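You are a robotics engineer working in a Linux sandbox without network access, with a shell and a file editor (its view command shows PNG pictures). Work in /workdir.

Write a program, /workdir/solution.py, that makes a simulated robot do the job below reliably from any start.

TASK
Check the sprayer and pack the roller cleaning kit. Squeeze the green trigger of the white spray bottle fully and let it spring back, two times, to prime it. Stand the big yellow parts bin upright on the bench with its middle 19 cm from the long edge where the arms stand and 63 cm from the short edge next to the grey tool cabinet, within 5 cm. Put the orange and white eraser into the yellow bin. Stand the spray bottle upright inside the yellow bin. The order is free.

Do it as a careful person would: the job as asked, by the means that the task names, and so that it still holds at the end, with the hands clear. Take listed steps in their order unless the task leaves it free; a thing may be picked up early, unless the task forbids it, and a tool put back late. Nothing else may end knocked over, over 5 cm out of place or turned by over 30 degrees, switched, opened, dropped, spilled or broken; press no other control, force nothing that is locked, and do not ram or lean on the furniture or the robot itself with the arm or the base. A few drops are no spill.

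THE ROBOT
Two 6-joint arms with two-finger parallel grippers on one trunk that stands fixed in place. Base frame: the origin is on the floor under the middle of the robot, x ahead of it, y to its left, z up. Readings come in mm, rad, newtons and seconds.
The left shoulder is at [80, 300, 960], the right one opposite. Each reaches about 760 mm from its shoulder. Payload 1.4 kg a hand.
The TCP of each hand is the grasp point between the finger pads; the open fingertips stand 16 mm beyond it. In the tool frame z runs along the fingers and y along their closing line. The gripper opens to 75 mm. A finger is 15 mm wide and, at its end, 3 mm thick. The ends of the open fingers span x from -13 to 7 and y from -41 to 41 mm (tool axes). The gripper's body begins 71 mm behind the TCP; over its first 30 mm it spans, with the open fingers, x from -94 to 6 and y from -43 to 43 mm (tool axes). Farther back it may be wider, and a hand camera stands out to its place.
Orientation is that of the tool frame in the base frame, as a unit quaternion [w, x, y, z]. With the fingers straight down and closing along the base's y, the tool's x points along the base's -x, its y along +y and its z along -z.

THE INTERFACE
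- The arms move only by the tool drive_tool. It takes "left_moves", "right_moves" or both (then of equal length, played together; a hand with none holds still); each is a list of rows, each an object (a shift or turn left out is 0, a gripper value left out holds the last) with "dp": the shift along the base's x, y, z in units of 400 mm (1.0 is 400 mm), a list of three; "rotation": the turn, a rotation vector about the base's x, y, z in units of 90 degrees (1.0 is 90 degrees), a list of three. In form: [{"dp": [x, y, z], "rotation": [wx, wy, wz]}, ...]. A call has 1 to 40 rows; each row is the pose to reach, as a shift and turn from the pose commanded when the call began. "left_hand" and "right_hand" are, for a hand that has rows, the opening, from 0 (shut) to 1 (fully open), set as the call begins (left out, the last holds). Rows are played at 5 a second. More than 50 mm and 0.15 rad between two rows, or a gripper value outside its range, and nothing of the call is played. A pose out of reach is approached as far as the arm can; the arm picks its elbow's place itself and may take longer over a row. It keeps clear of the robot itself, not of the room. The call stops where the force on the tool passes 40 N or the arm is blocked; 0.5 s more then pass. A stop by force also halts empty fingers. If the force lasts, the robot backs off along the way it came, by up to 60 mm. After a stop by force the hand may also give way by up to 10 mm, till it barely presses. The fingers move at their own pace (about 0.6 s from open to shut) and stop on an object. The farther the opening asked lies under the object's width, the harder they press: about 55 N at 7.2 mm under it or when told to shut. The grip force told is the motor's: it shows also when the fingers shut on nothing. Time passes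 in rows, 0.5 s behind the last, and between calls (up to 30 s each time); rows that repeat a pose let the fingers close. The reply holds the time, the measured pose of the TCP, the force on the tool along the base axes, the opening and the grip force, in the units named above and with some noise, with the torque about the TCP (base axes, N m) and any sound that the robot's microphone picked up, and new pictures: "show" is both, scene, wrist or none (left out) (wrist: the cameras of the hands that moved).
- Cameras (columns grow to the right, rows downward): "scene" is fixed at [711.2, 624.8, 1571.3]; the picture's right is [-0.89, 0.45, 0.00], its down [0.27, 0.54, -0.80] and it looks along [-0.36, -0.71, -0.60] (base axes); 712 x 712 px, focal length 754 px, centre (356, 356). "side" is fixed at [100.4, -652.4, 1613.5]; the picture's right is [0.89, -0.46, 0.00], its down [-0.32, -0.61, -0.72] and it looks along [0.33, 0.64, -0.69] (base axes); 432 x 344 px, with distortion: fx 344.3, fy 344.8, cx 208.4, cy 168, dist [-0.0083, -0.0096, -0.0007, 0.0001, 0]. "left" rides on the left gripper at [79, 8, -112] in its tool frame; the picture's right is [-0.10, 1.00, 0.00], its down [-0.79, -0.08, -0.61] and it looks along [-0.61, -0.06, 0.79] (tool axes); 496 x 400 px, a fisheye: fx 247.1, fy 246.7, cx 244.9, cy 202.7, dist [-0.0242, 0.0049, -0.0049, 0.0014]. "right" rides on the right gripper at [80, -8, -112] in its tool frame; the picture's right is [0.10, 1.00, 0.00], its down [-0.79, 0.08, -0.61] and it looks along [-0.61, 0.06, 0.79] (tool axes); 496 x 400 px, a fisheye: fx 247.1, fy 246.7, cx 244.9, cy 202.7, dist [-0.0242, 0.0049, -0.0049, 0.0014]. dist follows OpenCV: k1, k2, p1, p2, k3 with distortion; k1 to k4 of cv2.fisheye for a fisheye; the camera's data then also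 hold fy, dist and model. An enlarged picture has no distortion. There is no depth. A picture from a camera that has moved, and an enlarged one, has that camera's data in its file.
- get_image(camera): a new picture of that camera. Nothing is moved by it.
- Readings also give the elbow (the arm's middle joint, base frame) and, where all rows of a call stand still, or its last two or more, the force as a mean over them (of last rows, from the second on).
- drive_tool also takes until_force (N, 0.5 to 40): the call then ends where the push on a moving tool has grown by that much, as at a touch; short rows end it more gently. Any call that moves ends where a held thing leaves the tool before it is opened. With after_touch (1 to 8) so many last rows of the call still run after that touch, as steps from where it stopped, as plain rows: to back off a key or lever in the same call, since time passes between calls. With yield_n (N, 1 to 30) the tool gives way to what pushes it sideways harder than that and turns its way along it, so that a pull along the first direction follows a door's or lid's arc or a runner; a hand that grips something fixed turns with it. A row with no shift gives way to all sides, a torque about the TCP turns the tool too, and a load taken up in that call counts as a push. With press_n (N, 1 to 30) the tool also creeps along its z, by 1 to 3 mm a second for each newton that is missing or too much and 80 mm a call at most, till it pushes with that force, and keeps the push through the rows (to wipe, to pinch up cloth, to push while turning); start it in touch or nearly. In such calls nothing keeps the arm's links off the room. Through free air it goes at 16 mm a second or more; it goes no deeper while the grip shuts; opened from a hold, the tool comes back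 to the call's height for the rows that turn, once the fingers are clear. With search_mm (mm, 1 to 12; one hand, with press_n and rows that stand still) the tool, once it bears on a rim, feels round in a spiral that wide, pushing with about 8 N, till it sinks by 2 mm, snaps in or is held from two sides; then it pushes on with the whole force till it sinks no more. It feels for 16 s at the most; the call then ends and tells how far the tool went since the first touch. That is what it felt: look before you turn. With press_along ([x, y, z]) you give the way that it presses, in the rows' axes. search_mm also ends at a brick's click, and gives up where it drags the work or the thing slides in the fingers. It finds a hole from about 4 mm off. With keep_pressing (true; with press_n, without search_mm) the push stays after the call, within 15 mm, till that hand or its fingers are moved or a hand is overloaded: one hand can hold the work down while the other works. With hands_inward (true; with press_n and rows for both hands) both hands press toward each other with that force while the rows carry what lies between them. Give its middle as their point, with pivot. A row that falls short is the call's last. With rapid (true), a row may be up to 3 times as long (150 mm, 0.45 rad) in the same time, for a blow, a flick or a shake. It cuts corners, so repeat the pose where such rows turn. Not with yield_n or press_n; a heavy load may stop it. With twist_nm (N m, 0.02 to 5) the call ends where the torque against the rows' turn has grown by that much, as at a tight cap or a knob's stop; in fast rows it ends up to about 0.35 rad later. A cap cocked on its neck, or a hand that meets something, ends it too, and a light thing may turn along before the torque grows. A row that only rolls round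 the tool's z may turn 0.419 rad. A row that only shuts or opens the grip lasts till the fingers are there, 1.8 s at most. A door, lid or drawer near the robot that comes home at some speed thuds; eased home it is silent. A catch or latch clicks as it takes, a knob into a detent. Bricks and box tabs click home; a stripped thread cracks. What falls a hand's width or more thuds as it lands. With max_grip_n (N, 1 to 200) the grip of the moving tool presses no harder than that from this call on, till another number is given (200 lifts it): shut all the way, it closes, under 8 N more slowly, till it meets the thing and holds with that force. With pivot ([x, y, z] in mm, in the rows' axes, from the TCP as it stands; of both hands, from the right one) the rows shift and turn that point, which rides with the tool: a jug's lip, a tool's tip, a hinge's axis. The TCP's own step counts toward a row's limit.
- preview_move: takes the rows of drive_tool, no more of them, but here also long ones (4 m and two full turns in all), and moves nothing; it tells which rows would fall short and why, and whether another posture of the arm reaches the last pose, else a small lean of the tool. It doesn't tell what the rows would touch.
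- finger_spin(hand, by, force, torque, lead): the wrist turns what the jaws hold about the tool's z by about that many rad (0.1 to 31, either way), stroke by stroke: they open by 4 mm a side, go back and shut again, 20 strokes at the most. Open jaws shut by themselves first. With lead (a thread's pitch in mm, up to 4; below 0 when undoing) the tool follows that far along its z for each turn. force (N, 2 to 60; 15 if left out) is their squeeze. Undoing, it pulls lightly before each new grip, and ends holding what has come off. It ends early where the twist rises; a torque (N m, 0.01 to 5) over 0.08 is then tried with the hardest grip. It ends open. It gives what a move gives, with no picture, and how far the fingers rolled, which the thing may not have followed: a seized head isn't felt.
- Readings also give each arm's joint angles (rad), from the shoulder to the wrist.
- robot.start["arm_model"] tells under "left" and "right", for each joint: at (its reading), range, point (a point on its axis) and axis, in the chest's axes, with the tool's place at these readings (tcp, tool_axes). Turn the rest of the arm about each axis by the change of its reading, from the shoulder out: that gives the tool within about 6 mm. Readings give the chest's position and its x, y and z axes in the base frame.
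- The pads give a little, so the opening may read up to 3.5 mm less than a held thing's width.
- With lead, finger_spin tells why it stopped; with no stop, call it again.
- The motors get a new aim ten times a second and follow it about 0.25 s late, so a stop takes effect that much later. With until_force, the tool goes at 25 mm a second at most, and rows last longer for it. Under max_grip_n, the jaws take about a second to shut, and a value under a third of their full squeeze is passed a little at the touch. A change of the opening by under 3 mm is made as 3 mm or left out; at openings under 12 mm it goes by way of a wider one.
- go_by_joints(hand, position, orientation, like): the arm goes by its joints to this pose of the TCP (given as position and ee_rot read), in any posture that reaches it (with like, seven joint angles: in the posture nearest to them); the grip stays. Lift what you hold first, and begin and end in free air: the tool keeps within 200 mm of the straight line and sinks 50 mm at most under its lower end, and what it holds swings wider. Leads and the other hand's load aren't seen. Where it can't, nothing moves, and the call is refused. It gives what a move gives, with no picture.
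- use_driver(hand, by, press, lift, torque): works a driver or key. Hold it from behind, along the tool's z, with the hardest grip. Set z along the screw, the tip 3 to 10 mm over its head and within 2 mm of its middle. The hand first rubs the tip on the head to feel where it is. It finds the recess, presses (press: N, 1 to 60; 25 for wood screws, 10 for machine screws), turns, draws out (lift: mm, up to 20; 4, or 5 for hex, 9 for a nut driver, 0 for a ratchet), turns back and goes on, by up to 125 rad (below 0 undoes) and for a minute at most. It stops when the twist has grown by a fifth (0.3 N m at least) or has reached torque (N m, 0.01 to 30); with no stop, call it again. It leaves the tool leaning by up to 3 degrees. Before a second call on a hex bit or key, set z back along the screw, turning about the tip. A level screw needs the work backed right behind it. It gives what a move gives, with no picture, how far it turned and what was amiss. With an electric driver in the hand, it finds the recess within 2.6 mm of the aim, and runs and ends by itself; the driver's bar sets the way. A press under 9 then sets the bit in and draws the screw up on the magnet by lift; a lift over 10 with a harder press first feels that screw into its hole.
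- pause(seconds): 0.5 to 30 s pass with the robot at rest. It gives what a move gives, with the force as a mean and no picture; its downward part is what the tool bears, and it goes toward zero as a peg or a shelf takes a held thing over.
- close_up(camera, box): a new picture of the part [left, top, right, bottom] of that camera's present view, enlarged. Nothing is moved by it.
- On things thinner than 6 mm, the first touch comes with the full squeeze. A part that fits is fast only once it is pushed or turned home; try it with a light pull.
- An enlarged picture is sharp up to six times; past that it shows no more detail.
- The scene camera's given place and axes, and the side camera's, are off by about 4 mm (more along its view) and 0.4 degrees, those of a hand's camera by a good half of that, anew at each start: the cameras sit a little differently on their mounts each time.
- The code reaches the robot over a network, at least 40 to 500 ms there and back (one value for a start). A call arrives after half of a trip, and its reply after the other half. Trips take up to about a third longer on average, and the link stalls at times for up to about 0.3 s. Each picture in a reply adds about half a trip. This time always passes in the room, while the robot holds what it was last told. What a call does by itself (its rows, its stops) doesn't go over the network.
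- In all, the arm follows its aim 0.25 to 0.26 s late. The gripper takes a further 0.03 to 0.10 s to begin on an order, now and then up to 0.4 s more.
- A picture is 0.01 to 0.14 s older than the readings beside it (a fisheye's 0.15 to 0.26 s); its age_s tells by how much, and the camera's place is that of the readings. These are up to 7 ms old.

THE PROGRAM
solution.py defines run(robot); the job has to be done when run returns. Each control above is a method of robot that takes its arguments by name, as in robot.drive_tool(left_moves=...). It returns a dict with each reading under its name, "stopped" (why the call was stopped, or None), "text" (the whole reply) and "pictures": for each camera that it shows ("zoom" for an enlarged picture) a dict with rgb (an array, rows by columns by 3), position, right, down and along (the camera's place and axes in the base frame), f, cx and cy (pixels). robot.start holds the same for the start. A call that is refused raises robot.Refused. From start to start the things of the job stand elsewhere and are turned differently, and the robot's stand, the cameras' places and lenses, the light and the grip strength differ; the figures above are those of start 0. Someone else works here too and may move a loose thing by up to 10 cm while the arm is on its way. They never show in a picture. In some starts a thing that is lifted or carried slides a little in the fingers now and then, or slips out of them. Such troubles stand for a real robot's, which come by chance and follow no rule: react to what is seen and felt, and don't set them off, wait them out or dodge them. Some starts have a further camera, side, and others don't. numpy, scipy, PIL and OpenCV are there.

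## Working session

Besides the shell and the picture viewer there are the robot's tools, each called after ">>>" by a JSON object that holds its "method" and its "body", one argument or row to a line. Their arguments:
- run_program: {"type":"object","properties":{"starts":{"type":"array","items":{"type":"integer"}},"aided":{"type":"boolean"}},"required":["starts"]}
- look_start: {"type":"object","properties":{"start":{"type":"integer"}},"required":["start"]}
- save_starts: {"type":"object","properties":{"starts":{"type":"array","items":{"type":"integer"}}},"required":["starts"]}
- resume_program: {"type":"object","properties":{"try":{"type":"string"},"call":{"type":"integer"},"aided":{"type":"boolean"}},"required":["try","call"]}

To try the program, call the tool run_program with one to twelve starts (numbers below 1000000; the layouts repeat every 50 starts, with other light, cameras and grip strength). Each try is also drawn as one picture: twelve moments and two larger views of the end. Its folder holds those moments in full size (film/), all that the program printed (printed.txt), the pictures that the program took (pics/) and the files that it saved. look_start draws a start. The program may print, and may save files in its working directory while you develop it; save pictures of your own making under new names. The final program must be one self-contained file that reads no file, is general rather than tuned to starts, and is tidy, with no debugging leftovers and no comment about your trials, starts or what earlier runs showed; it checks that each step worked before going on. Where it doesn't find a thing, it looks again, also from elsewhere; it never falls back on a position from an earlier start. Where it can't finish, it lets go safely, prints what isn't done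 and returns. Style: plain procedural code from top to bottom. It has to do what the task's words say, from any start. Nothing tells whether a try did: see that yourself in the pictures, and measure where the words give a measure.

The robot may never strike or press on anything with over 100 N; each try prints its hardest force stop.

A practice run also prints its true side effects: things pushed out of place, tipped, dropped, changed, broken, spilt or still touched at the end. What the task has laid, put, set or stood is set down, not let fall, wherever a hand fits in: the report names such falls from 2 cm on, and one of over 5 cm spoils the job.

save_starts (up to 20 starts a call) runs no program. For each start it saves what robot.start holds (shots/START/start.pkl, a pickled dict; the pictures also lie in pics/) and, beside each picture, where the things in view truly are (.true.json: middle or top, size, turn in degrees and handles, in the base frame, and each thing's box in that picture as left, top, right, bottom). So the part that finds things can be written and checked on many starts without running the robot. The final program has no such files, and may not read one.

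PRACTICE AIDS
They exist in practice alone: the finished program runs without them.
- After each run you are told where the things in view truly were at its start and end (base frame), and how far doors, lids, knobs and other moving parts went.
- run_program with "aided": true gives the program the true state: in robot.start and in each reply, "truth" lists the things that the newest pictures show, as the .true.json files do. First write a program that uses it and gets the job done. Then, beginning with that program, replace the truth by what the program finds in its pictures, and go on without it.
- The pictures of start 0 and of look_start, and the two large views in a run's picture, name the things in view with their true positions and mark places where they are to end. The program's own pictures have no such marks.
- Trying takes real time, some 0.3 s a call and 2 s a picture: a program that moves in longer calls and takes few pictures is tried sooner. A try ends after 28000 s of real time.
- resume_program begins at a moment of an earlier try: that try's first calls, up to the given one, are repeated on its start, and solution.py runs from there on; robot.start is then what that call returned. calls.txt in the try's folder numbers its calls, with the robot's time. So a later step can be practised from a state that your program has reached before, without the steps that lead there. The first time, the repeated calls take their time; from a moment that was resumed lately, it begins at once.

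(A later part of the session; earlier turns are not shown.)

>>> {"method": "run_program", "body": {
  "starts": [8,10,11,12,13,14,15,16,17,18,19,5],
  "aided": true
}}

```text
start 8: the program ran to its end; ended at 311 s after 164 calls; force stops 0; side effects: none; picture: runs/011_start8/film.png
truly, at the start (base frame, mm): cleaner spray trigger middle [556.0, 248.0, 1085.0], turned to -0.0 degrees (shut 0.0, open 20.0); parts bin middle [511.0, -257.0, 922.0], turned -89.0 degrees; workbench front strip top [510.0, 150.0, 860.0], turned -90.0 degrees; eraser middle [437.0, 190.0, 866.0], turned -143.0 degrees; cleaner spray middle [543.0, 283.0, 995.0], turned 111.0 degrees; yellow disc left wing middle [676.0, -459.0, 861.0], turned to -0.0 degrees (shut 0.0, open 50.0); yellow disc left tip middle [680.0, -434.0, 861.0], turned to -0.0 degrees (shut 0.0, open 50.0); yellow disc right tip middle [705.0, -425.0, 861.0], turned to -0.0 degrees (shut 0.0, open 50.0); yellow scoring disc middle [707.0, -470.0, 861.0], turned 110.0 degrees; yellow disc right wing middle [724.0, -441.0, 861.0], turned to -0.0 degrees (shut 0.0, open 50.0); small hex key middle [691.0, -231.0, 861.0], turned -75.0 degrees; tommy bar middle [745.0, -320.0, 863.0], turned 8.0 degrees; blue disc right wing middle [695.0, -201.0, 861.0], turned to -0.0 degrees (shut 0.0, open 50.0); blue disc right tip middle [719.0, -210.0, 861.0], turned to -0.0 degrees (shut 0.0, open 50.0); blue scoring disc middle [701.0, -168.0, 861.0], turned -50.0 degrees; blue disc left tip middle [739.0, -194.0, 861.0], turned to -0.0 degrees (shut 0.0, open 50.0)
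truly, at the end (base frame, mm): cleaner spray trigger middle [650.0, -135.0, 1089.0], turned to -0.0 degrees (shut 0.0, open 20.0); parts bin middle [576.0, -83.0, 922.0], turned -126.0 degrees; workbench front strip top [510.0, 150.0, 860.0], turned -90.0 degrees; eraser middle [526.0, -49.0, 870.0], turned 144.0 degrees; cleaner spray middle [621.0, -112.0, 999.0], turned 142.0 degrees
truly, parts that move: cleaner spray trigger turns from 0 (shut) to 20 (open) degrees: -0 at the start, -0 to 20 on the way, -0 at the end; yellow disc left wing turns from 0 (shut) to 50 (open) degrees: -0 at the start, -0 to -0 on the way, -0 at the end; yellow disc left tip turns from 0 (shut) to 50 (open) degrees: -0 at the start, -0 to -0 on the way, -0 at the end; yellow disc right tip turns from 0 (shut) to 50 (open) degrees: -0 at the start, -0 to -0 on the way, -0 at the end; yellow disc right wing turns from 0 (shut) to 50 (open) degrees: -0 at the start, -0 to -0 on the way, -0 at the end; blue disc right wing turns from 0 (shut) to 50 (open) degrees: -0 at the start, -0 to -0 on the way, -0 at the end; blue disc right tip turns from 0 (shut) to 50 (open) degrees: -0 at the start, -0 to -0 on the way, -0 at the end; blue disc left tip turns from 0 (shut) to 50 (open) degrees: -0 at the start, -0 to -0 on the way, -0 at the end
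Trouble: the left arm was stopped in row 20 (left hand): the held thing left the tool; the commanded pose is now the measured one.
Done: the sprayer is primed and stands, with the eraser, in the bin at its place.

start 10: the program ran to its end; ended at 311 s after 154 calls; force stops 0; side effects: none; picture: runs/011_start10/film.png
truly, at the start (base frame, mm): cleaner spray trigger middle [497.0, 284.0, 1085.0], turned to -0.0 degrees (shut 0.0, open 20.0); parts bin middle [589.0, -173.0, 922.0], turned 1.0 degrees; workbench front strip top [510.0, 150.0, 860.0], turned -90.0 degrees; eraser middle [528.0, 146.0, 866.0], turned 177.0 degrees; cleaner spray middle [523.0, 309.0, 995.0], turned 43.0 degrees; small hex key middle [691.0, -231.0, 861.0], turned -75.0 degrees; blue disc right wing middle [695.0, -201.0, 861.0], turned to -0.0 degrees (shut 0.0, open 50.0); yellow disc left tip middle [680.0, -434.0, 861.0], turned to -0.0 degrees (shut 0.0, open 50.0); yellow disc left wing middle [676.0, -459.0, 861.0], turned to -0.0 degrees (shut 0.0, open 50.0); blue scoring disc middle [701.0, -168.0, 861.0], turned -50.0 degrees; yellow disc right tip middle [705.0, -425.0, 861.0], turned to -0.0 degrees (shut 0.0, open 50.0); blue disc right tip middle [719.0, -210.0, 861.0], turned to -0.0 degrees (shut 0.0, open 50.0); tommy bar middle [745.0, -320.0, 863.0], turned 8.0 degrees; yellow scoring disc middle [707.0, -470.0, 861.0], turned 110.0 degrees; blue disc left tip middle [739.0, -194.0, 861.0], turned to -0.0 degrees (shut 0.0, open 50.0); yellow disc right wing middle [724.0, -441.0, 861.0], turned to -0.0 degrees (shut 0.0, open 50.0)
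truly, at the end (base frame, mm): cleaner spray trigger middle [585.0, -93.0, 1089.0], turned to -0.0 degrees (shut 0.0, open 20.0); parts bin middle [579.0, -77.0, 922.0], turned -124.0 degrees; workbench front strip top [510.0, 150.0, 860.0], turned -90.0 degrees; eraser middle [526.0, -44.0, 870.0], turned 146.0 degrees; cleaner spray middle [615.0, -114.0, 999.0], turned -34.0 degrees
truly, parts that move: cleaner spray trigger turns from 0 (shut) to 20 (open) degrees: -0 at the start, -0 to 20 on the way, -0 at the end; blue disc right wing turns from 0 (shut) to 50 (open) degrees: -0 at the start, -0 to -0 on the way, -0 at the end; yellow disc left tip turns from 0 (shut) to 50 (open) degrees: -0 at the start, -0 to -0 on the way, -0 at the end; yellow disc left wing turns from 0 (shut) to 50 (open) degrees: -0 at the start, -0 to -0 on the way, -0 at the end; yellow disc right tip turns from 0 (shut) to 50 (open) degrees: -0 at the start, -0 to -0 on the way, -0 at the end; blue disc right tip turns from 0 (shut) to 50 (open) degrees: -0 at the start, -0 to -0 on the way, -0 at the end; blue disc left tip turns from 0 (shut) to 50 (open) degrees: -0 at the start, -0 to -0 on the way, -0 at the end; yellow disc right wing turns from 0 (shut) to 50 (open) degrees: -0 at the start, -0 to -0 on the way, -0 at the end
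Done: the sprayer is primed and stands, with the eraser, in the bin at its place.

start 11: the program ran to its end; ended at 391 s after 207 calls; force stops 0; side effects: none; picture: runs/011_start11/film.png
truly, at the start (base frame, mm): cleaner spray trigger middle [585.0, 149.0, 1085.0], turned to -0.0 degrees (shut 0.0, open 20.0); parts bin middle [517.0, -347.0, 922.0], turned -1.0 degrees; workbench front strip top [510.0, 150.0, 860.0], turned -90.0 degrees; eraser middle [418.0, 209.0, 866.0], turned -78.0 degrees; cleaner spray middle [622.0, 154.0, 995.0], turned 8.0 degrees; light test card middle [685.0, 480.0, 860.0], its own corners [[658.0, 523.0, 860.0], [664.0, 433.0, 860.0], [712.0, 437.0, 860.0], [706.0, 527.0, 860.0]], 100% lying open; small hex key middle [691.0, -231.0, 861.0], turned -75.0 degrees; yellow disc left tip middle [680.0, -434.0, 861.0], turned to -0.0 degrees (shut 0.0, open 50.0); blue disc right wing middle [695.0, -201.0, 861.0], turned to -0.0 degrees (shut 0.0, open 50.0); yellow disc left wing middle [676.0, -459.0, 861.0], turned to -0.0 degrees (shut 0.0, open 50.0); medium test card middle [685.0, 590.0, 860.0], its own corners [[666.0, 637.0, 860.0], [656.0, 548.0, 860.0], [704.0, 543.0, 860.0], [714.0, 632.0, 860.0]], 100% lying open; blue scoring disc middle [701.0, -168.0, 861.0], turned -50.0 degrees; yellow disc right tip middle [705.0, -425.0, 861.0], turned to -0.0 degrees (shut 0.0, open 50.0); blue disc right tip middle [719.0, -210.0, 861.0], turned to -0.0 degrees (shut 0.0, open 50.0); yellow scoring disc middle [707.0, -470.0, 861.0], turned 110.0 degrees; tommy bar middle [745.0, -320.0, 863.0], turned 8.0 degrees
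truly, at the end (base frame, mm): cleaner spray trigger middle [587.0, -76.0, 1089.0], turned to -0.0 degrees (shut 0.0, open 20.0); parts bin middle [573.0, -86.0, 922.0], turned -126.0 degrees; workbench front strip top [510.0, 150.0, 860.0], turned -90.0 degrees; eraser middle [521.0, -48.0, 870.0], turned -37.0 degrees; cleaner spray middle [616.0, -98.0, 999.0], turned -37.0 degrees
truly, parts that move: cleaner spray trigger turns from 0 (shut) to 20 (open) degrees: -0 at the start, -0 to 20 on the way, -0 at the end; yellow disc left tip turns from 0 (shut) to 50 (open) degrees: -0 at the start, -0 to -0 on the way, -0 at the end; blue disc right wing turns from 0 (shut) to 50 (open) degrees: -0 at the start, -0 to -0 on the way, -0 at the end; yellow disc left wing turns from 0 (shut) to 50 (open) degrees: -0 at the start, -0 to -0 on the way, -0 at the end; yellow disc right tip turns from 0 (shut) to 50 (open) degrees: -0 at the start, -0 to -0 on the way, -0 at the end; blue disc right tip turns from 0 (shut) to 50 (open) degrees: -0 at the start, -0 to -0 on the way, -0 at the end; yellow disc right wing turns from 0 (shut) to 50 (open) degrees: -0 at the start, -0 to -0 on the way, -0 at the end; blue disc left tip turns from 0 (shut) to 50 (open) degrees: -0 at the start, -0 to -0 on the way, -0 at the end
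Trouble: the right arm was stopped in row 8 (right hand): the held thing left the tool; the commanded pose is now the measured one.
Trouble: the left arm was stopped in row 7 (left hand): the held thing left the tool; the commanded pose is now the measured one.
Done: the sprayer is primed and stands, with the eraser, in the bin at its place.

start 12: the program ran to its end; ended at 262 s after 155 calls; force stops 0; side effects: none; picture: runs/011_start12/film.png
truly, at the start (base frame, mm): cleaner spray trigger middle [480.0, 230.0, 1085.0], turned to -0.0 degrees (shut 0.0, open 20.0); parts bin middle [535.0, -384.0, 922.0], turned -90.0 degrees; workbench front strip top [510.0, 150.0, 860.0], turned -90.0 degrees; eraser middle [402.0, 151.0, 866.0], turned -60.0 degrees; cleaner spray middle [501.0, 200.0, 995.0], turned -56.0 degrees; small hex key middle [691.0, -231.0, 861.0], turned -75.0 degrees; yellow disc left wing middle [676.0, -459.0, 861.0], turned to -0.0 degrees (shut 0.0, open 50.0); blue disc right wing middle [695.0, -201.0, 861.0], turned to -0.0 degrees (shut 0.0, open 50.0); blue scoring disc middle [701.0, -168.0, 861.0], turned -50.0 degrees; light test card middle [685.0, 480.0, 860.0], its own corners [[658.0, 523.0, 860.0], [664.0, 433.0, 860.0], [712.0, 437.0, 860.0], [706.0, 527.0, 860.0]], 100% lying open; blue disc right tip middle [719.0, -210.0, 861.0], turned to -0.0 degrees (shut 0.0, open 50.0); yellow scoring disc middle [707.0, -470.0, 861.0], turned 110.0 degrees; tommy bar middle [745.0, -320.0, 863.0], turned 8.0 degrees; yellow disc right wing middle [724.0, -441.0, 861.0], turned to -0.0 degrees (shut 0.0, open 50.0); blue disc left tip middle [739.0, -194.0, 861.0], turned to -0.0 degrees (shut 0.0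, open 50.0); blue disc left wing middle [735.0, -169.0, 861.0], turned to -0.0 degrees (shut 0.0, open 50.0)
truly, at the end (base frame, mm): cleaner spray trigger middle [546.0, -89.0, 1089.0], turned to -0.0 degrees (shut 0.0, open 20.0); parts bin middle [560.0, -61.0, 922.0], turned -127.0 degrees; workbench front strip top [510.0, 150.0, 860.0], turned -90.0 degrees; eraser middle [512.0, -24.0, 870.0], turned -37.0 degrees; cleaner spray middle [575.0, -111.0, 999.0], turned -38.0 degrees
truly, parts that move: cleaner spray trigger turns from 0 (shut) to 20 (open) degrees: -0 at the start, -0 to 20 on the way, -0 at the end; yellow disc left wing turns from 0 (shut) to 50 (open) degrees: -0 at the start, -0 to -0 on the way, -0 at the end; blue disc right wing turns from 0 (shut) to 50 (open) degrees: -0 at the start, -0 to -0 on the way, -0 at the end; blue disc right tip turns from 0 (shut) to 50 (open) degrees: -0 at the start, -0 to -0 on the way, -0 at the end; yellow disc right wing turns from 0 (shut) to 50 (open) degrees: -0 at the start, -0 to -0 on the way, -0 at the end; blue disc left tip turns from 0 (shut) to 50 (open) degrees: -0 at the start, -0 to -0 on the way, -0 at the end; blue disc left wing turns from 0 (shut) to 50 (open) degrees: -0 at the start, -0 to -0 on the way, -0 at the end; yellow disc left tip turns from 0 (shut) to 50 (open) degrees: -0 at the start, -0 to -0 on the way, -0 at the end
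Trouble: the bin is not where it was seen.
Done: the sprayer is primed and stands, with the eraser, in the bin at its place.

start 13: the program ran to its end; ended at 281 s after 151 calls; force stops 0; side effects: none; picture: runs/011_start13/film.png
truly, at the start (base frame, mm): cleaner spray trigger middle [608.0, 323.0, 1085.0], turned to -0.0 degrees (shut 0.0, open 20.0); parts bin middle [466.0, -251.0, 922.0], turned 90.0 degrees; workbench front strip top [510.0, 100.0, 860.0], turned -90.0 degrees; eraser middle [444.0, 248.0, 866.0], turned -136.0 degrees; cleaner spray middle [571.0, 320.0, 995.0], turned -175.0 degrees; yellow disc left tip middle [680.0, -484.0, 861.0], turned to -0.0 degrees (shut 0.0, open 50.0); yellow disc left wing middle [676.0, -509.0, 861.0], turned to -0.0 degrees (shut 0.0, open 50.0); yellow disc right tip middle [705.0, -475.0, 861.0], turned to -0.0 degrees (shut 0.0, open 50.0); small hex key middle [691.0, -281.0, 861.0], turned -75.0 degrees; yellow scoring disc middle [707.0, -520.0, 861.0], turned 110.0 degrees; yellow disc right wing middle [724.0, -491.0, 861.0], turned to -0.0 degrees (shut 0.0, open 50.0); blue disc right wing middle [695.0, -251.0, 861.0], turned to -0.0 degrees (shut 0.0, open 50.0); tommy bar middle [745.0, -370.0, 863.0], turned 8.0 degrees; blue disc right tip middle [719.0, -260.0, 861.0], turned to -0.0 degrees (shut 0.0, open 50.0); blue scoring disc middle [701.0, -218.0, 861.0], turned -50.0 degrees; blue disc left tip middle [739.0, -244.0, 861.0], turned to -0.0 degrees (shut 0.0, open 50.0)
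truly, at the end (base frame, mm): cleaner spray trigger middle [640.0, -153.0, 1089.0], turned to -0.0 degrees (shut 0.0, open 20.0); parts bin middle [557.0, -114.0, 922.0], turned -131.0 degrees; workbench front strip top [510.0, 100.0, 860.0], turned -90.0 degrees; eraser middle [512.0, -71.0, 870.0], turned 138.0 degrees; cleaner spray middle [614.0, -127.0, 999.0], turned 136.0 degrees
truly, parts that move: cleaner spray trigger turns from 0 (shut) to 20 (open) degrees: -0 at the start, -0 to 20 on the way, -0 at the end; yellow disc left tip turns from 0 (shut) to 50 (open) degrees: -0 at the start, -0 to -0 on the way, -0 at the end; yellow disc left wing turns from 0 (shut) to 50 (open) degrees: -0 at the start, -0 to -0 on the way, -0 at the end; yellow disc right tip turns from 0 (shut) to 50 (open) degrees: -0 at the start, -0 to -0 on the way, -0 at the end; yellow disc right wing turns from 0 (shut) to 50 (open) degrees: -0 at the start, -0 to -0 on the way, -0 at the end; blue disc right wing turns from 0 (shut) to 50 (open) degrees: -0 at the start, -0 to -0 on the way, -0 at the end; blue disc right tip turns from 0 (shut) to 50 (open) degrees: -0 at the start, -0 to -0 on the way, -0 at the end; blue disc left tip turns from 0 (shut) to 50 (open) degrees: -0 at the start, -0 to -0 on the way, -0 at the end
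Done: the sprayer is primed and stands, with the eraser, in the bin at its place.

start 14: the program ran to its end; ended at 165 s after 124 calls; force stops 0; side effects: none; picture: runs/011_start14/film.png
truly, at the start (base frame, mm): cleaner spray trigger middle [593.0, 95.0, 1085.0], turned to -0.0 degrees (shut 0.0, open 20.0); parts bin middle [530.0, -270.0, 922.0], turned -90.0 degrees; workbench front strip top [510.0, 150.0, 860.0], turned -90.0 degrees; eraser middle [404.0, 253.0, 866.0], turned -56.0 degrees; cleaner spray middle [624.0, 115.0, 995.0], turned 32.0 degrees; small hex key middle [691.0, -231.0, 861.0], turned -75.0 degrees; yellow disc left tip middle [680.0, -434.0, 861.0], turned to -0.0 degrees (shut 0.0, open 50.0); blue disc right wing middle [695.0, -201.0, 861.0], turned to -0.0 degrees (shut 0.0, open 50.0); yellow disc left wing middle [676.0, -459.0, 861.0], turned to -0.0 degrees (shut 0.0, open 50.0); light test card middle [685.0, 480.0, 860.0], its own corners [[658.0, 523.0, 860.0], [664.0, 433.0, 860.0], [712.0, 437.0, 860.0], [706.0, 527.0, 860.0]], 100% lying open; blue scoring disc middle [701.0, -168.0, 861.0], turned -50.0 degrees; yellow disc right tip middle [705.0, -425.0, 861.0], turned to -0.0 degrees (shut 0.0, open 50.0); blue disc right tip middle [719.0, -210.0, 861.0], turned to -0.0 degrees (shut 0.0, open 50.0); yellow scoring disc middle [707.0, -470.0, 861.0], turned 110.0 degrees; tommy bar middle [745.0, -320.0, 863.0], turned 8.0 degrees; yellow disc right wing middle [724.0, -441.0, 861.0], turned to -0.0 degrees (shut 0.0, open 50.0)
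truly, at the end (base frame, mm): cleaner spray trigger middle [556.0, 412.0, 1085.0], turned to -0.0 degrees (shut 0.0, open 20.0); parts bin middle [530.0, -270.0, 922.0], turned -90.0 degrees; workbench front strip top [510.0, 150.0, 860.0], turned -90.0 degrees; eraser middle [404.0, 253.0, 866.0], turned -56.0 degrees; cleaner spray middle [585.0, 435.0, 995.0], turned 40.0 degrees; light test card middle [685.0, 480.0, 860.0], its own corners [[658.0, 523.0, 860.0], [664.0, 433.0, 860.0], [712.0, 437.0, 860.0], [706.0, 527.0, 860.0]], 100% lying open; left anvil wheel middle [850.0, 290.0, 912.0], turned to -0.0 degrees (shut 0.0, open 360.0); bone folder middle [774.0, 575.0, 863.0], turned -78.0 degrees; plain shaft middle [850.0, 150.0, 912.0], turned to -0.0 degrees (shut 0.0, open 360.0); grooved roller middle [850.0, 142.0, 912.0], turned to -0.0 degrees (shut 0.0, open 360.0); roller sleeve middle [850.0, 141.0, 912.0], slid to 0.0 (shut 0.0, open 55.0); left feed wheel middle [918.0, 284.0, 912.0], turned to -0.0 degrees (shut 0.0, open 360.0); left wheel carriage middle [922.0, 291.0, 915.0], slid to 0.0 (shut -30.0, open 22.0); magnifying glass middle [870.0, 590.0, 869.0], turned -75.0 degrees
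truly, parts that move: cleaner spray trigger turns from 0 (shut) to 20 (open) degrees: -0 at the start, -0 to -0 on the way, -0 at the end; yellow disc left tip turns from 0 (shut) to 50 (open) degrees: -0 at the start, -0 to -0 on the way, -0 at the end; blue disc right wing turns from 0 (shut) to 50 (open) degrees: -0 at the start, -0 to -0 on the way, -0 at the end; yellow disc left wing turns from 0 (shut) to 50 (open) degrees: -0 at the start, -0 to -0 on the way, -0 at the end; yellow disc right tip turns from 0 (shut) to 50 (open) degrees: -0 at the start, -0 to -0 on the way, -0 at the end; blue disc right tip turns from 0 (shut) to 50 (open) degrees: -0 at the start, -0 to -0 on the way, -0 at the end; yellow disc right wing turns from 0 (shut) to 50 (open) degrees: -0 at the start, -0 to -0 on the way, -0 at the end; blue disc left tip turns from 0 (shut) to 50 (open) degrees: -0 at the start, -0 to -0 on the way, -0 at the end
Trouble: row 1 steps farther than a row can; nothing moved.
Trouble: the sprayer is not where it was seen.
Trouble in drawing back: row 3 steps farther than a row can; nothing moved.
Trouble: row 1 steps farther than a row can; nothing moved.
Trouble in drawing back: row 3 steps farther than a row can; nothing moved.
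Trouble: row 1 steps farther than a row can; nothing moved.
Trouble in drawing back: row 3 steps farther than a row can; nothing moved.
Trouble: row 1 steps farther than a row can; nothing moved.
Trouble in drawing back: row 3 steps farther than a row can; nothing moved.
Trouble: row 1 steps farther than a row can; nothing moved.
Trouble in drawing back: row 3 steps farther than a row can; nothing moved.
Trouble: row 1 steps farther than a row can; nothing moved.
Trouble in drawing back: row 3 steps farther than a row can; nothing moved.
Trouble: row 1 steps farther than a row can; nothing moved.
Trouble in drawing back: row 3 steps farther than a row can; nothing moved.
Trouble: row 1 steps farther than a row can; nothing moved.
Trouble in drawing back: row 3 steps farther than a row can; nothing moved.
Trouble: row 1 steps farther than a row can; nothing moved.
Trouble in drawing back: row 3 steps farther than a row can; nothing moved.
Not done: prime the sprayer, stand the bin at its place, put the eraser into the bin, stand the sprayer in the bin

start 15: the program ran to its end; ended at 250 s after 132 calls; force stops 0; side effects: none; picture: runs/011_start15/film.png
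truly, at the start (base frame, mm): cleaner spray trigger middle [464.0, 260.0, 1085.0], turned to -0.0 degrees (shut 0.0, open 20.0); parts bin middle [480.0, -270.0, 922.0], turned -90.0 degrees; workbench front strip top [460.0, 150.0, 860.0], turned -90.0 degrees; eraser middle [382.0, 110.0, 866.0], turned 128.0 degrees; cleaner spray middle [459.0, 223.0, 995.0], turned -98.0 degrees; yellow disc left wing middle [626.0, -459.0, 861.0], turned to -0.0 degrees (shut 0.0, open 50.0); yellow disc left tip middle [630.0, -434.0, 861.0], turned to -0.0 degrees (shut 0.0, open 50.0); yellow disc right tip middle [655.0, -425.0, 861.0], turned to -0.0 degrees (shut 0.0, open 50.0); yellow scoring disc middle [657.0, -470.0, 861.0], turned 110.0 degrees; yellow disc right wing middle [674.0, -441.0, 861.0], turned to -0.0 degrees (shut 0.0, open 50.0); small hex key middle [641.0, -231.0, 861.0], turned -75.0 degrees; tommy bar middle [695.0, -320.0, 863.0], turned 8.0 degrees; blue disc right wing middle [645.0, -201.0, 861.0], turned to -0.0 degrees (shut 0.0, open 50.0); blue disc right tip middle [669.0, -210.0, 861.0], turned to -0.0 degrees (shut 0.0, open 50.0); blue scoring disc middle [651.0, -168.0, 861.0], turned -50.0 degrees; light test card middle [635.0, 480.0, 860.0], its own corners [[608.0, 523.0, 860.0], [614.0, 433.0, 860.0], [662.0, 437.0, 860.0], [656.0, 527.0, 860.0]], 100% lying open
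truly, at the end (base frame, mm): cleaner spray trigger middle [529.0, -64.0, 1089.0], turned to -0.0 degrees (shut 0.0, open 20.0); parts bin middle [527.0, -55.0, 922.0], turned -129.0 degrees; workbench front strip top [460.0, 150.0, 860.0], turned -90.0 degrees; eraser middle [481.0, -19.0, 870.0], turned 141.0 degrees; cleaner spray middle [557.0, -87.0, 999.0], turned -40.0 degrees; small hex key middle [641.0, -231.0, 861.0], turned -75.0 degrees; blue disc right wing middle [645.0, -201.0, 861.0], turned to -0.0 degrees (shut 0.0, open 50.0); blue scoring disc middle [651.0, -168.0, 861.0], turned -50.0 degrees
truly, parts that move: cleaner spray trigger turns from 0 (shut) to 20 (open) degrees: -0 at the start, -0 to 20 on the way, -0 at the end; yellow disc left wing turns from 0 (shut) to 50 (open) degrees: -0 at the start, -0 to -0 on the way, -0 at the end; yellow disc left tip turns from 0 (shut) to 50 (open) degrees: -0 at the start, -0 to -0 on the way, -0 at the end; yellow disc right tip turns from 0 (shut) to 50 (open) degrees: -0 at the start, -0 to -0 on the way, -0 at the end; yellow disc right wing turns from 0 (shut) to 50 (open) degrees: -0 at the start, -0 to -0 on the way, -0 at the end; blue disc right wing turns from 0 (shut) to 50 (open) degrees: -0 at the start, -0 to -0 on the way, -0 at the end; blue disc right tip turns from 0 (shut) to 50 (open) degrees: -0 at the start, -0 to -0 on the way, -0 at the end; blue disc left tip turns from 0 (shut) to 50 (open) degrees: -0 at the start, -0 to -0 on the way, -0 at the end
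Done: the sprayer is primed and stands, with the eraser, in the bin at its place.

start 16: the program ran to its end; ended at 259 s after 142 calls; force stops 0; side effects: none; picture: runs/011_start16/film.png
truly, at the start (base frame, mm): cleaner spray trigger middle [553.0, 157.0, 1085.0], turned to -0.0 degrees (shut 0.0, open 20.0); parts bin middle [439.0, -310.0, 922.0], turned -89.0 degrees; workbench front strip top [460.0, 150.0, 860.0], turned -90.0 degrees; eraser middle [403.0, 211.0, 866.0], turned 31.0 degrees; cleaner spray middle [580.0, 132.0, 995.0], turned -43.0 degrees; light test card middle [635.0, 480.0, 860.0], its own corners [[608.0, 523.0, 860.0], [614.0, 433.0, 860.0], [662.0, 437.0, 860.0], [656.0, 527.0, 860.0]], 100% lying open; yellow disc left wing middle [626.0, -459.0, 861.0], turned to -0.0 degrees (shut 0.0, open 50.0); yellow disc left tip middle [630.0, -434.0, 861.0], turned to -0.0 degrees (shut 0.0, open 50.0)
truly, at the end (base frame, mm): cleaner spray trigger middle [520.0, -42.0, 1089.0], turned to -0.0 degrees (shut 0.0, open 20.0); parts bin middle [514.0, -38.0, 922.0], turned -111.0 degrees; workbench front strip top [460.0, 150.0, 860.0], turned -90.0 degrees; eraser middle [456.0, -15.0, 870.0], turned -21.0 degrees; cleaner spray middle [555.0, -54.0, 999.0], turned -21.0 degrees; small hex key middle [641.0, -231.0, 861.0], turned -75.0 degrees; blue disc right wing middle [645.0, -201.0, 861.0], turned to -0.0 degrees (shut 0.0, open 50.0); blue scoring disc middle [651.0, -168.0, 861.0], turned -50.0 degrees
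truly, parts that move: cleaner spray trigger turns from 0 (shut) to 20 (open) degrees: -0 at the start, -0 to 20 on the way, -0 at the end; yellow disc left wing turns from 0 (shut) to 50 (open) degrees: -0 at the start, -0 to -0 on the way, -0 at the end; yellow disc left tip turns from 0 (shut) to 50 (open) degrees: -0 at the start, -0 to -0 on the way, -0 at the end; blue disc right wing turns from 0 (shut) to 50 (open) degrees: -0 at the start, -0 to -0 on the way, -0 at the end; yellow disc right tip turns from 0 (shut) to 50 (open) degrees: -0 at the start, -0 to -0 on the way, -0 at the end; blue disc right tip turns from 0 (shut) to 50 (open) degrees: -0 at the start, -0 to -0 on the way, -0 at the end; yellow disc right wing turns from 0 (shut) to 50 (open) degrees: -0 at the start, -0 to -0 on the way, -0 at the end; plain shaft turns from 0 (shut) to 360 (open) degrees: -0 at the start, -0 to -0 on the way, -0 at the end
Done: the sprayer is primed and stands, with the eraser, in the bin at its place.

start 17: the program ran to its end; ended at 294 s after 160 calls; force stops 0; side effects: none; picture: runs/011_start17/film.png
truly, at the start (base frame, mm): cleaner spray trigger middle [524.0, 309.0, 1085.0], turned to -0.0 degrees (shut 0.0, open 20.0); parts bin middle [533.0, -318.0, 922.0], turned 179.0 degrees; workbench front strip top [510.0, 200.0, 860.0], turned -90.0 degrees; eraser middle [526.0, 201.0, 866.0], turned -3.0 degrees; cleaner spray middle [494.0, 288.0, 995.0], turned -146.0 degrees; yellow disc left tip middle [680.0, -384.0, 861.0], turned to -0.0 degrees (shut 0.0, open 50.0); yellow disc left wing middle [676.0, -409.0, 861.0], turned to -0.0 degrees (shut 0.0, open 50.0); small hex key middle [691.0, -181.0, 861.0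], turned -75.0 degrees; yellow disc right tip middle [705.0, -375.0, 861.0], turned to -0.0 degrees (shut 0.0, open 50.0); blue disc right wing middle [695.0, -151.0, 861.0], turned to -0.0 degrees (shut 0.0, open 50.0); yellow scoring disc middle [707.0, -420.0, 861.0], turned 110.0 degrees; yellow disc right wing middle [724.0, -391.0, 861.0], turned to -0.0 degrees (shut 0.0, open 50.0); blue scoring disc middle [701.0, -118.0, 861.0], turned -50.0 degrees; blue disc right tip middle [719.0, -160.0, 861.0], turned to -0.0 degrees (shut 0.0, open 50.0); tommy bar middle [745.0, -270.0, 863.0], turned 8.0 degrees; light test card middle [685.0, 530.0, 860.0], its own corners [[658.0, 573.0, 860.0], [664.0, 483.0, 860.0], [712.0, 487.0, 860.0], [706.0, 577.0, 860.0]], 100% lying open
truly, at the end (base frame, mm): cleaner spray trigger middle [638.0, -89.0, 1089.0], turned to -0.0 degrees (shut 0.0, open 20.0); parts bin middle [571.0, -24.0, 922.0], turned -119.0 degrees; workbench front strip top [510.0, 200.0, 860.0], turned -90.0 degrees; eraser middle [519.0, 6.0, 870.0], turned -28.0 degrees; cleaner spray middle [607.0, -69.0, 999.0], turned 147.0 degrees
truly, parts that move: cleaner spray trigger turns from 0 (shut) to 20 (open) degrees: -0 at the start, -0 to 20 on the way, -0 at the end; yellow disc left tip turns from 0 (shut) to 50 (open) degrees: -0 at the start, -0 to -0 on the way, -0 at the end; yellow disc left wing turns from 0 (shut) to 50 (open) degrees: -0 at the start, -0 to -0 on the way, -0 at the end; yellow disc right tip turns from 0 (shut) to 50 (open) degrees: -0 at the start, -0 to -0 on the way, -0 at the end; blue disc right wing turns from 0 (shut) to 50 (open) degrees: -0 at the start, -0 to -0 on the way, -0 at the end; yellow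 disc right wing turns from 0 (shut) to 50 (open) degrees: -0 at the start, -0 to -0 on the way, -0 at the end; blue disc right tip turns from 0 (shut) to 50 (open) degrees: -0 at the start, -0 to -0 on the way, -0 at the end; plain shaft turns from 0 (shut) to 360 (open) degrees: -0 at the start, -0 to -0 on the way, -0 at the end
Trouble: the right arm was stopped in row 5 (right hand): the held thing left the tool; the commanded pose is now the measured one.
Done: the sprayer is primed and stands, with the eraser, in the bin at its place.

start 18: the program ran to its end; ended at 277 s after 164 calls; force stops 0; side effects: none; picture: runs/011_start18/film.png
truly, at the start (base frame, mm): cleaner spray trigger middle [619.0, 274.0, 1085.0], turned to -0.0 degrees (shut 0.0, open 20.0); parts bin middle [574.0, -292.0, 922.0], turned -3.0 degrees; workbench front strip top [510.0, 200.0, 860.0], turned -90.0 degrees; eraser middle [404.0, 122.0, 866.0], turned -4.0 degrees; cleaner spray middle [595.0, 301.0, 995.0], turned 132.0 degrees; yellow disc left tip middle [680.0, -384.0, 861.0], turned to -0.0 degrees (shut 0.0, open 50.0); yellow disc left wing middle [676.0, -409.0, 861.0], turned to -0.0 degrees (shut 0.0, open 50.0); small hex key middle [691.0, -181.0, 861.0], turned -75.0 degrees; yellow disc right tip middle [705.0, -375.0, 861.0], turned to -0.0 degrees (shut 0.0, open 50.0); blue disc right wing middle [695.0, -151.0, 861.0], turned to -0.0 degrees (shut 0.0, open 50.0); yellow scoring disc middle [707.0, -420.0, 861.0], turned 110.0 degrees; yellow disc right wing middle [724.0, -391.0, 861.0], turned to -0.0 degrees (shut 0.0, open 50.0); tommy bar middle [745.0, -270.0, 863.0], turned 8.0 degrees; blue disc right tip middle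 [719.0, -160.0, 861.0], turned to -0.0 degrees (shut 0.0, open 50.0); blue scoring disc middle [701.0, -118.0, 861.0], turned -50.0 degrees; light test card middle [685.0, 530.0, 860.0], its own corners [[658.0, 573.0, 860.0], [664.0, 483.0, 860.0], [712.0, 487.0, 860.0], [706.0, 577.0, 860.0]], 100% lying open
truly, at the end (base frame, mm): cleaner spray trigger middle [657.0, -17.0, 1089.0], turned to -0.0 degrees (shut 0.0, open 20.0); parts bin middle [567.0, 18.0, 922.0], turned -116.0 degrees; workbench front strip top [510.0, 200.0, 860.0], turned -90.0 degrees; eraser middle [535.0, 34.0, 870.0], turned -26.0 degrees; cleaner spray middle [624.0, -2.0, 999.0], turned 154.0 degrees
truly, parts that move: cleaner spray trigger turns from 0 (shut) to 20 (open) degrees: -0 at the start, -0 to 20 on the way, -0 at the end; yellow disc left tip turns from 0 (shut) to 50 (open) degrees: -0 at the start, -0 to -0 on the way, -0 at the end; yellow disc left wing turns from 0 (shut) to 50 (open) degrees: -0 at the start, -0 to -0 on the way, -0 at the end; yellow disc right tip turns from 0 (shut) to 50 (open) degrees: -0 at the start, -0 to -0 on the way, -0 at the end; blue disc right wing turns from 0 (shut) to 50 (open) degrees: -0 at the start, -0 to -0 on the way, -0 at the end; yellow disc right wing turns from 0 (shut) to 50 (open) degrees: -0 at the start, -0 to -0 on the way, -0 at the end; blue disc right tip turns from 0 (shut) to 50 (open) degrees: -0 at the start, -0 to -0 on the way, -0 at the end; blue disc left tip turns from 0 (shut) to 50 (open) degrees: -0 at the start, -0 to -0 on the way, -0 at the end
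Done: the sprayer is primed and stands, with the eraser, in the bin at its place.

start 19: the program ran to its end; ended at 272 s after 178 calls; force stops 0; side effects: none; picture: runs/011_start19/film.png
truly, at the start (base frame, mm): cleaner spray trigger middle [535.0, 331.0, 1085.0], turned to -0.0 degrees (shut 0.0, open 20.0); parts bin middle [530.0, -243.0, 922.0], turned 0.0 degrees; workbench front strip top [460.0, 200.0, 860.0], turned -90.0 degrees; eraser middle [382.0, 279.0, 866.0], turned 138.0 degrees; cleaner spray middle [500.0, 319.0, 995.0], turned -161.0 degrees; yellow disc left tip middle [630.0, -384.0, 861.0], turned to -0.0 degrees (shut 0.0, open 50.0); yellow disc left wing middle [626.0, -409.0, 861.0], turned to -0.0 degrees (shut 0.0, open 50.0); small hex key middle [641.0, -181.0, 861.0], turned -75.0 degrees; yellow disc right tip middle [655.0, -375.0, 861.0], turned to -0.0 degrees (shut 0.0, open 50.0); yellow scoring disc middle [657.0, -420.0, 861.0], turned 110.0 degrees; blue disc right wing middle [645.0, -151.0, 861.0], turned to -0.0 degrees (shut 0.0, open 50.0); yellow disc right wing middle [674.0, -391.0, 861.0], turned to -0.0 degrees (shut 0.0, open 50.0); blue disc right tip middle [669.0, -160.0, 861.0], turned to -0.0 degrees (shut 0.0, open 50.0); tommy bar middle [695.0, -270.0, 863.0], turned 8.0 degrees; blue scoring disc middle [651.0, -118.0, 861.0], turned -50.0 degrees; light test card middle [635.0, 530.0, 860.0], its own corners [[608.0, 573.0, 860.0], [614.0, 483.0, 860.0], [662.0, 487.0, 860.0], [656.0, 577.0, 860.0]], 100% lying open
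truly, at the end (base frame, mm): cleaner spray trigger middle [622.0, -24.0, 1089.0], turned to -0.0 degrees (shut 0.0, open 20.0); parts bin middle [522.0, -24.0, 922.0], turned -110.0 degrees; workbench front strip top [460.0, 200.0, 860.0], turned -90.0 degrees; eraser middle [466.0, -4.0, 870.0], turned 161.0 degrees; cleaner spray middle [587.0, -13.0, 999.0], turned 162.0 degrees; small hex key middle [641.0, -181.0, 861.0], turned -75.0 degrees; blue disc right wing middle [645.0, -151.0, 861.0], turned to -0.0 degrees (shut 0.0, open 50.0); blue scoring disc middle [651.0, -118.0, 861.0], turned -50.0 degrees
truly, parts that move: cleaner spray trigger turns from 0 (shut) to 20 (open) degrees: -0 at the start, -0 to 20 on the way, -0 at the end; yellow disc left tip turns from 0 (shut) to 50 (open) degrees: -0 at the start, -0 to -0 on the way, -0 at the end; yellow disc left wing turns from 0 (shut) to 50 (open) degrees: -0 at the start, -0 to -0 on the way, -0 at the end; yellow disc right tip turns from 0 (shut) to 50 (open) degrees: -0 at the start, -0 to -0 on the way, -0 at the end; blue disc right wing turns from 0 (shut) to 50 (open) degrees: -0 at the start, -0 to -0 on the way, -0 at the end; yellow disc right wing turns from 0 (shut) to 50 (open) degrees: -0 at the start, -0 to -0 on the way, -0 at the end; blue disc right tip turns from 0 (shut) to 50 (open) degrees: -0 at the start, -0 to -0 on the way, -0 at the end; blue disc left tip turns from 0 (shut) to 50 (open) degrees: -0 at the start, -0 to -0 on the way, -0 at the end
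Trouble: the eraser is not where it was seen.
Done: the sprayer is primed and stands, with the eraser, in the bin at its place.

start 5: the program ran to its end; ended at 260 s after 140 calls; force stops 0; side effects: none; picture: runs/011_start5/film.png
truly, at the start (base frame, mm): cleaner spray trigger middle [517.0, 382.0, 1085.0], turned to -0.0 degrees (shut 0.0, open 20.0); parts bin middle [459.0, -223.0, 922.0], turned -179.0 degrees; workbench front strip top [510.0, 150.0, 860.0], turned -90.0 degrees; eraser middle [480.0, 196.0, 866.0], turned 134.0 degrees; cleaner spray middle [536.0, 350.0, 995.0], turned -60.0 degrees; yellow disc left wing middle [676.0, -459.0, 861.0], turned to -0.0 degrees (shut 0.0, open 50.0); yellow disc left tip middle [680.0, -434.0, 861.0], turned to -0.0 degrees (shut 0.0, open 50.0); yellow disc right tip middle [705.0, -425.0, 861.0], turned to -0.0 degrees (shut 0.0, open 50.0); yellow scoring disc middle [707.0, -470.0, 861.0], turned 110.0 degrees; yellow disc right wing middle [724.0, -441.0, 861.0], turned to -0.0 degrees (shut 0.0, open 50.0); small hex key middle [691.0, -231.0, 861.0], turned -75.0 degrees; tommy bar middle [745.0, -320.0, 863.0], turned 8.0 degrees; blue disc right wing middle [695.0, -201.0, 861.0], turned to -0.0 degrees (shut 0.0, open 50.0); blue disc right tip middle [719.0, -210.0, 861.0], turned to -0.0 degrees (shut 0.0, open 50.0); blue scoring disc middle [701.0, -168.0, 861.0], turned -50.0 degrees; light test card middle [685.0, 480.0, 860.0], its own corners [[658.0, 523.0, 860.0], [664.0, 433.0, 860.0], [712.0, 437.0, 860.0], [706.0, 527.0, 860.0]], 100% lying open
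truly, at the end (base frame, mm): cleaner spray trigger middle [573.0, -38.0, 1089.0], turned to -0.0 degrees (shut 0.0, open 20.0); parts bin middle [559.0, -40.0, 922.0], turned -125.0 degrees; workbench front strip top [510.0, 150.0, 860.0], turned -90.0 degrees; eraser middle [510.0, -5.0, 870.0], turned 145.0 degrees; cleaner spray middle [603.0, -59.0, 999.0], turned -35.0 degrees
truly, parts that move: cleaner spray trigger turns from 0 (shut) to 20 (open) degrees: -0 at the start, -0 to 20 on the way, -0 at the end; yellow disc left wing turns from 0 (shut) to 50 (open) degrees: -0 at the start, -0 to -0 on the way, -0 at the end; yellow disc left tip turns from 0 (shut) to 50 (open) degrees: -0 at the start, -0 to -0 on the way, -0 at the end; yellow disc right tip turns from 0 (shut) to 50 (open) degrees: -0 at the start, -0 to -0 on the way, -0 at the end; yellow disc right wing turns from 0 (shut) to 50 (open) degrees: -0 at the start, -0 to -0 on the way, -0 at the end; blue disc right wing turns from 0 (shut) to 50 (open) degrees: -0 at the start, -0 to -0 on the way, -0 at the end; blue disc right tip turns from 0 (shut) to 50 (open) degrees: -0 at the start, -0 to -0 on the way, -0 at the end; blue disc left tip turns from 0 (shut) to 50 (open) degrees: -0 at the start, -0 to -0 on the way, -0 at the end
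Done: the sprayer is primed and stands, with the eraser, in the bin at its place.
```

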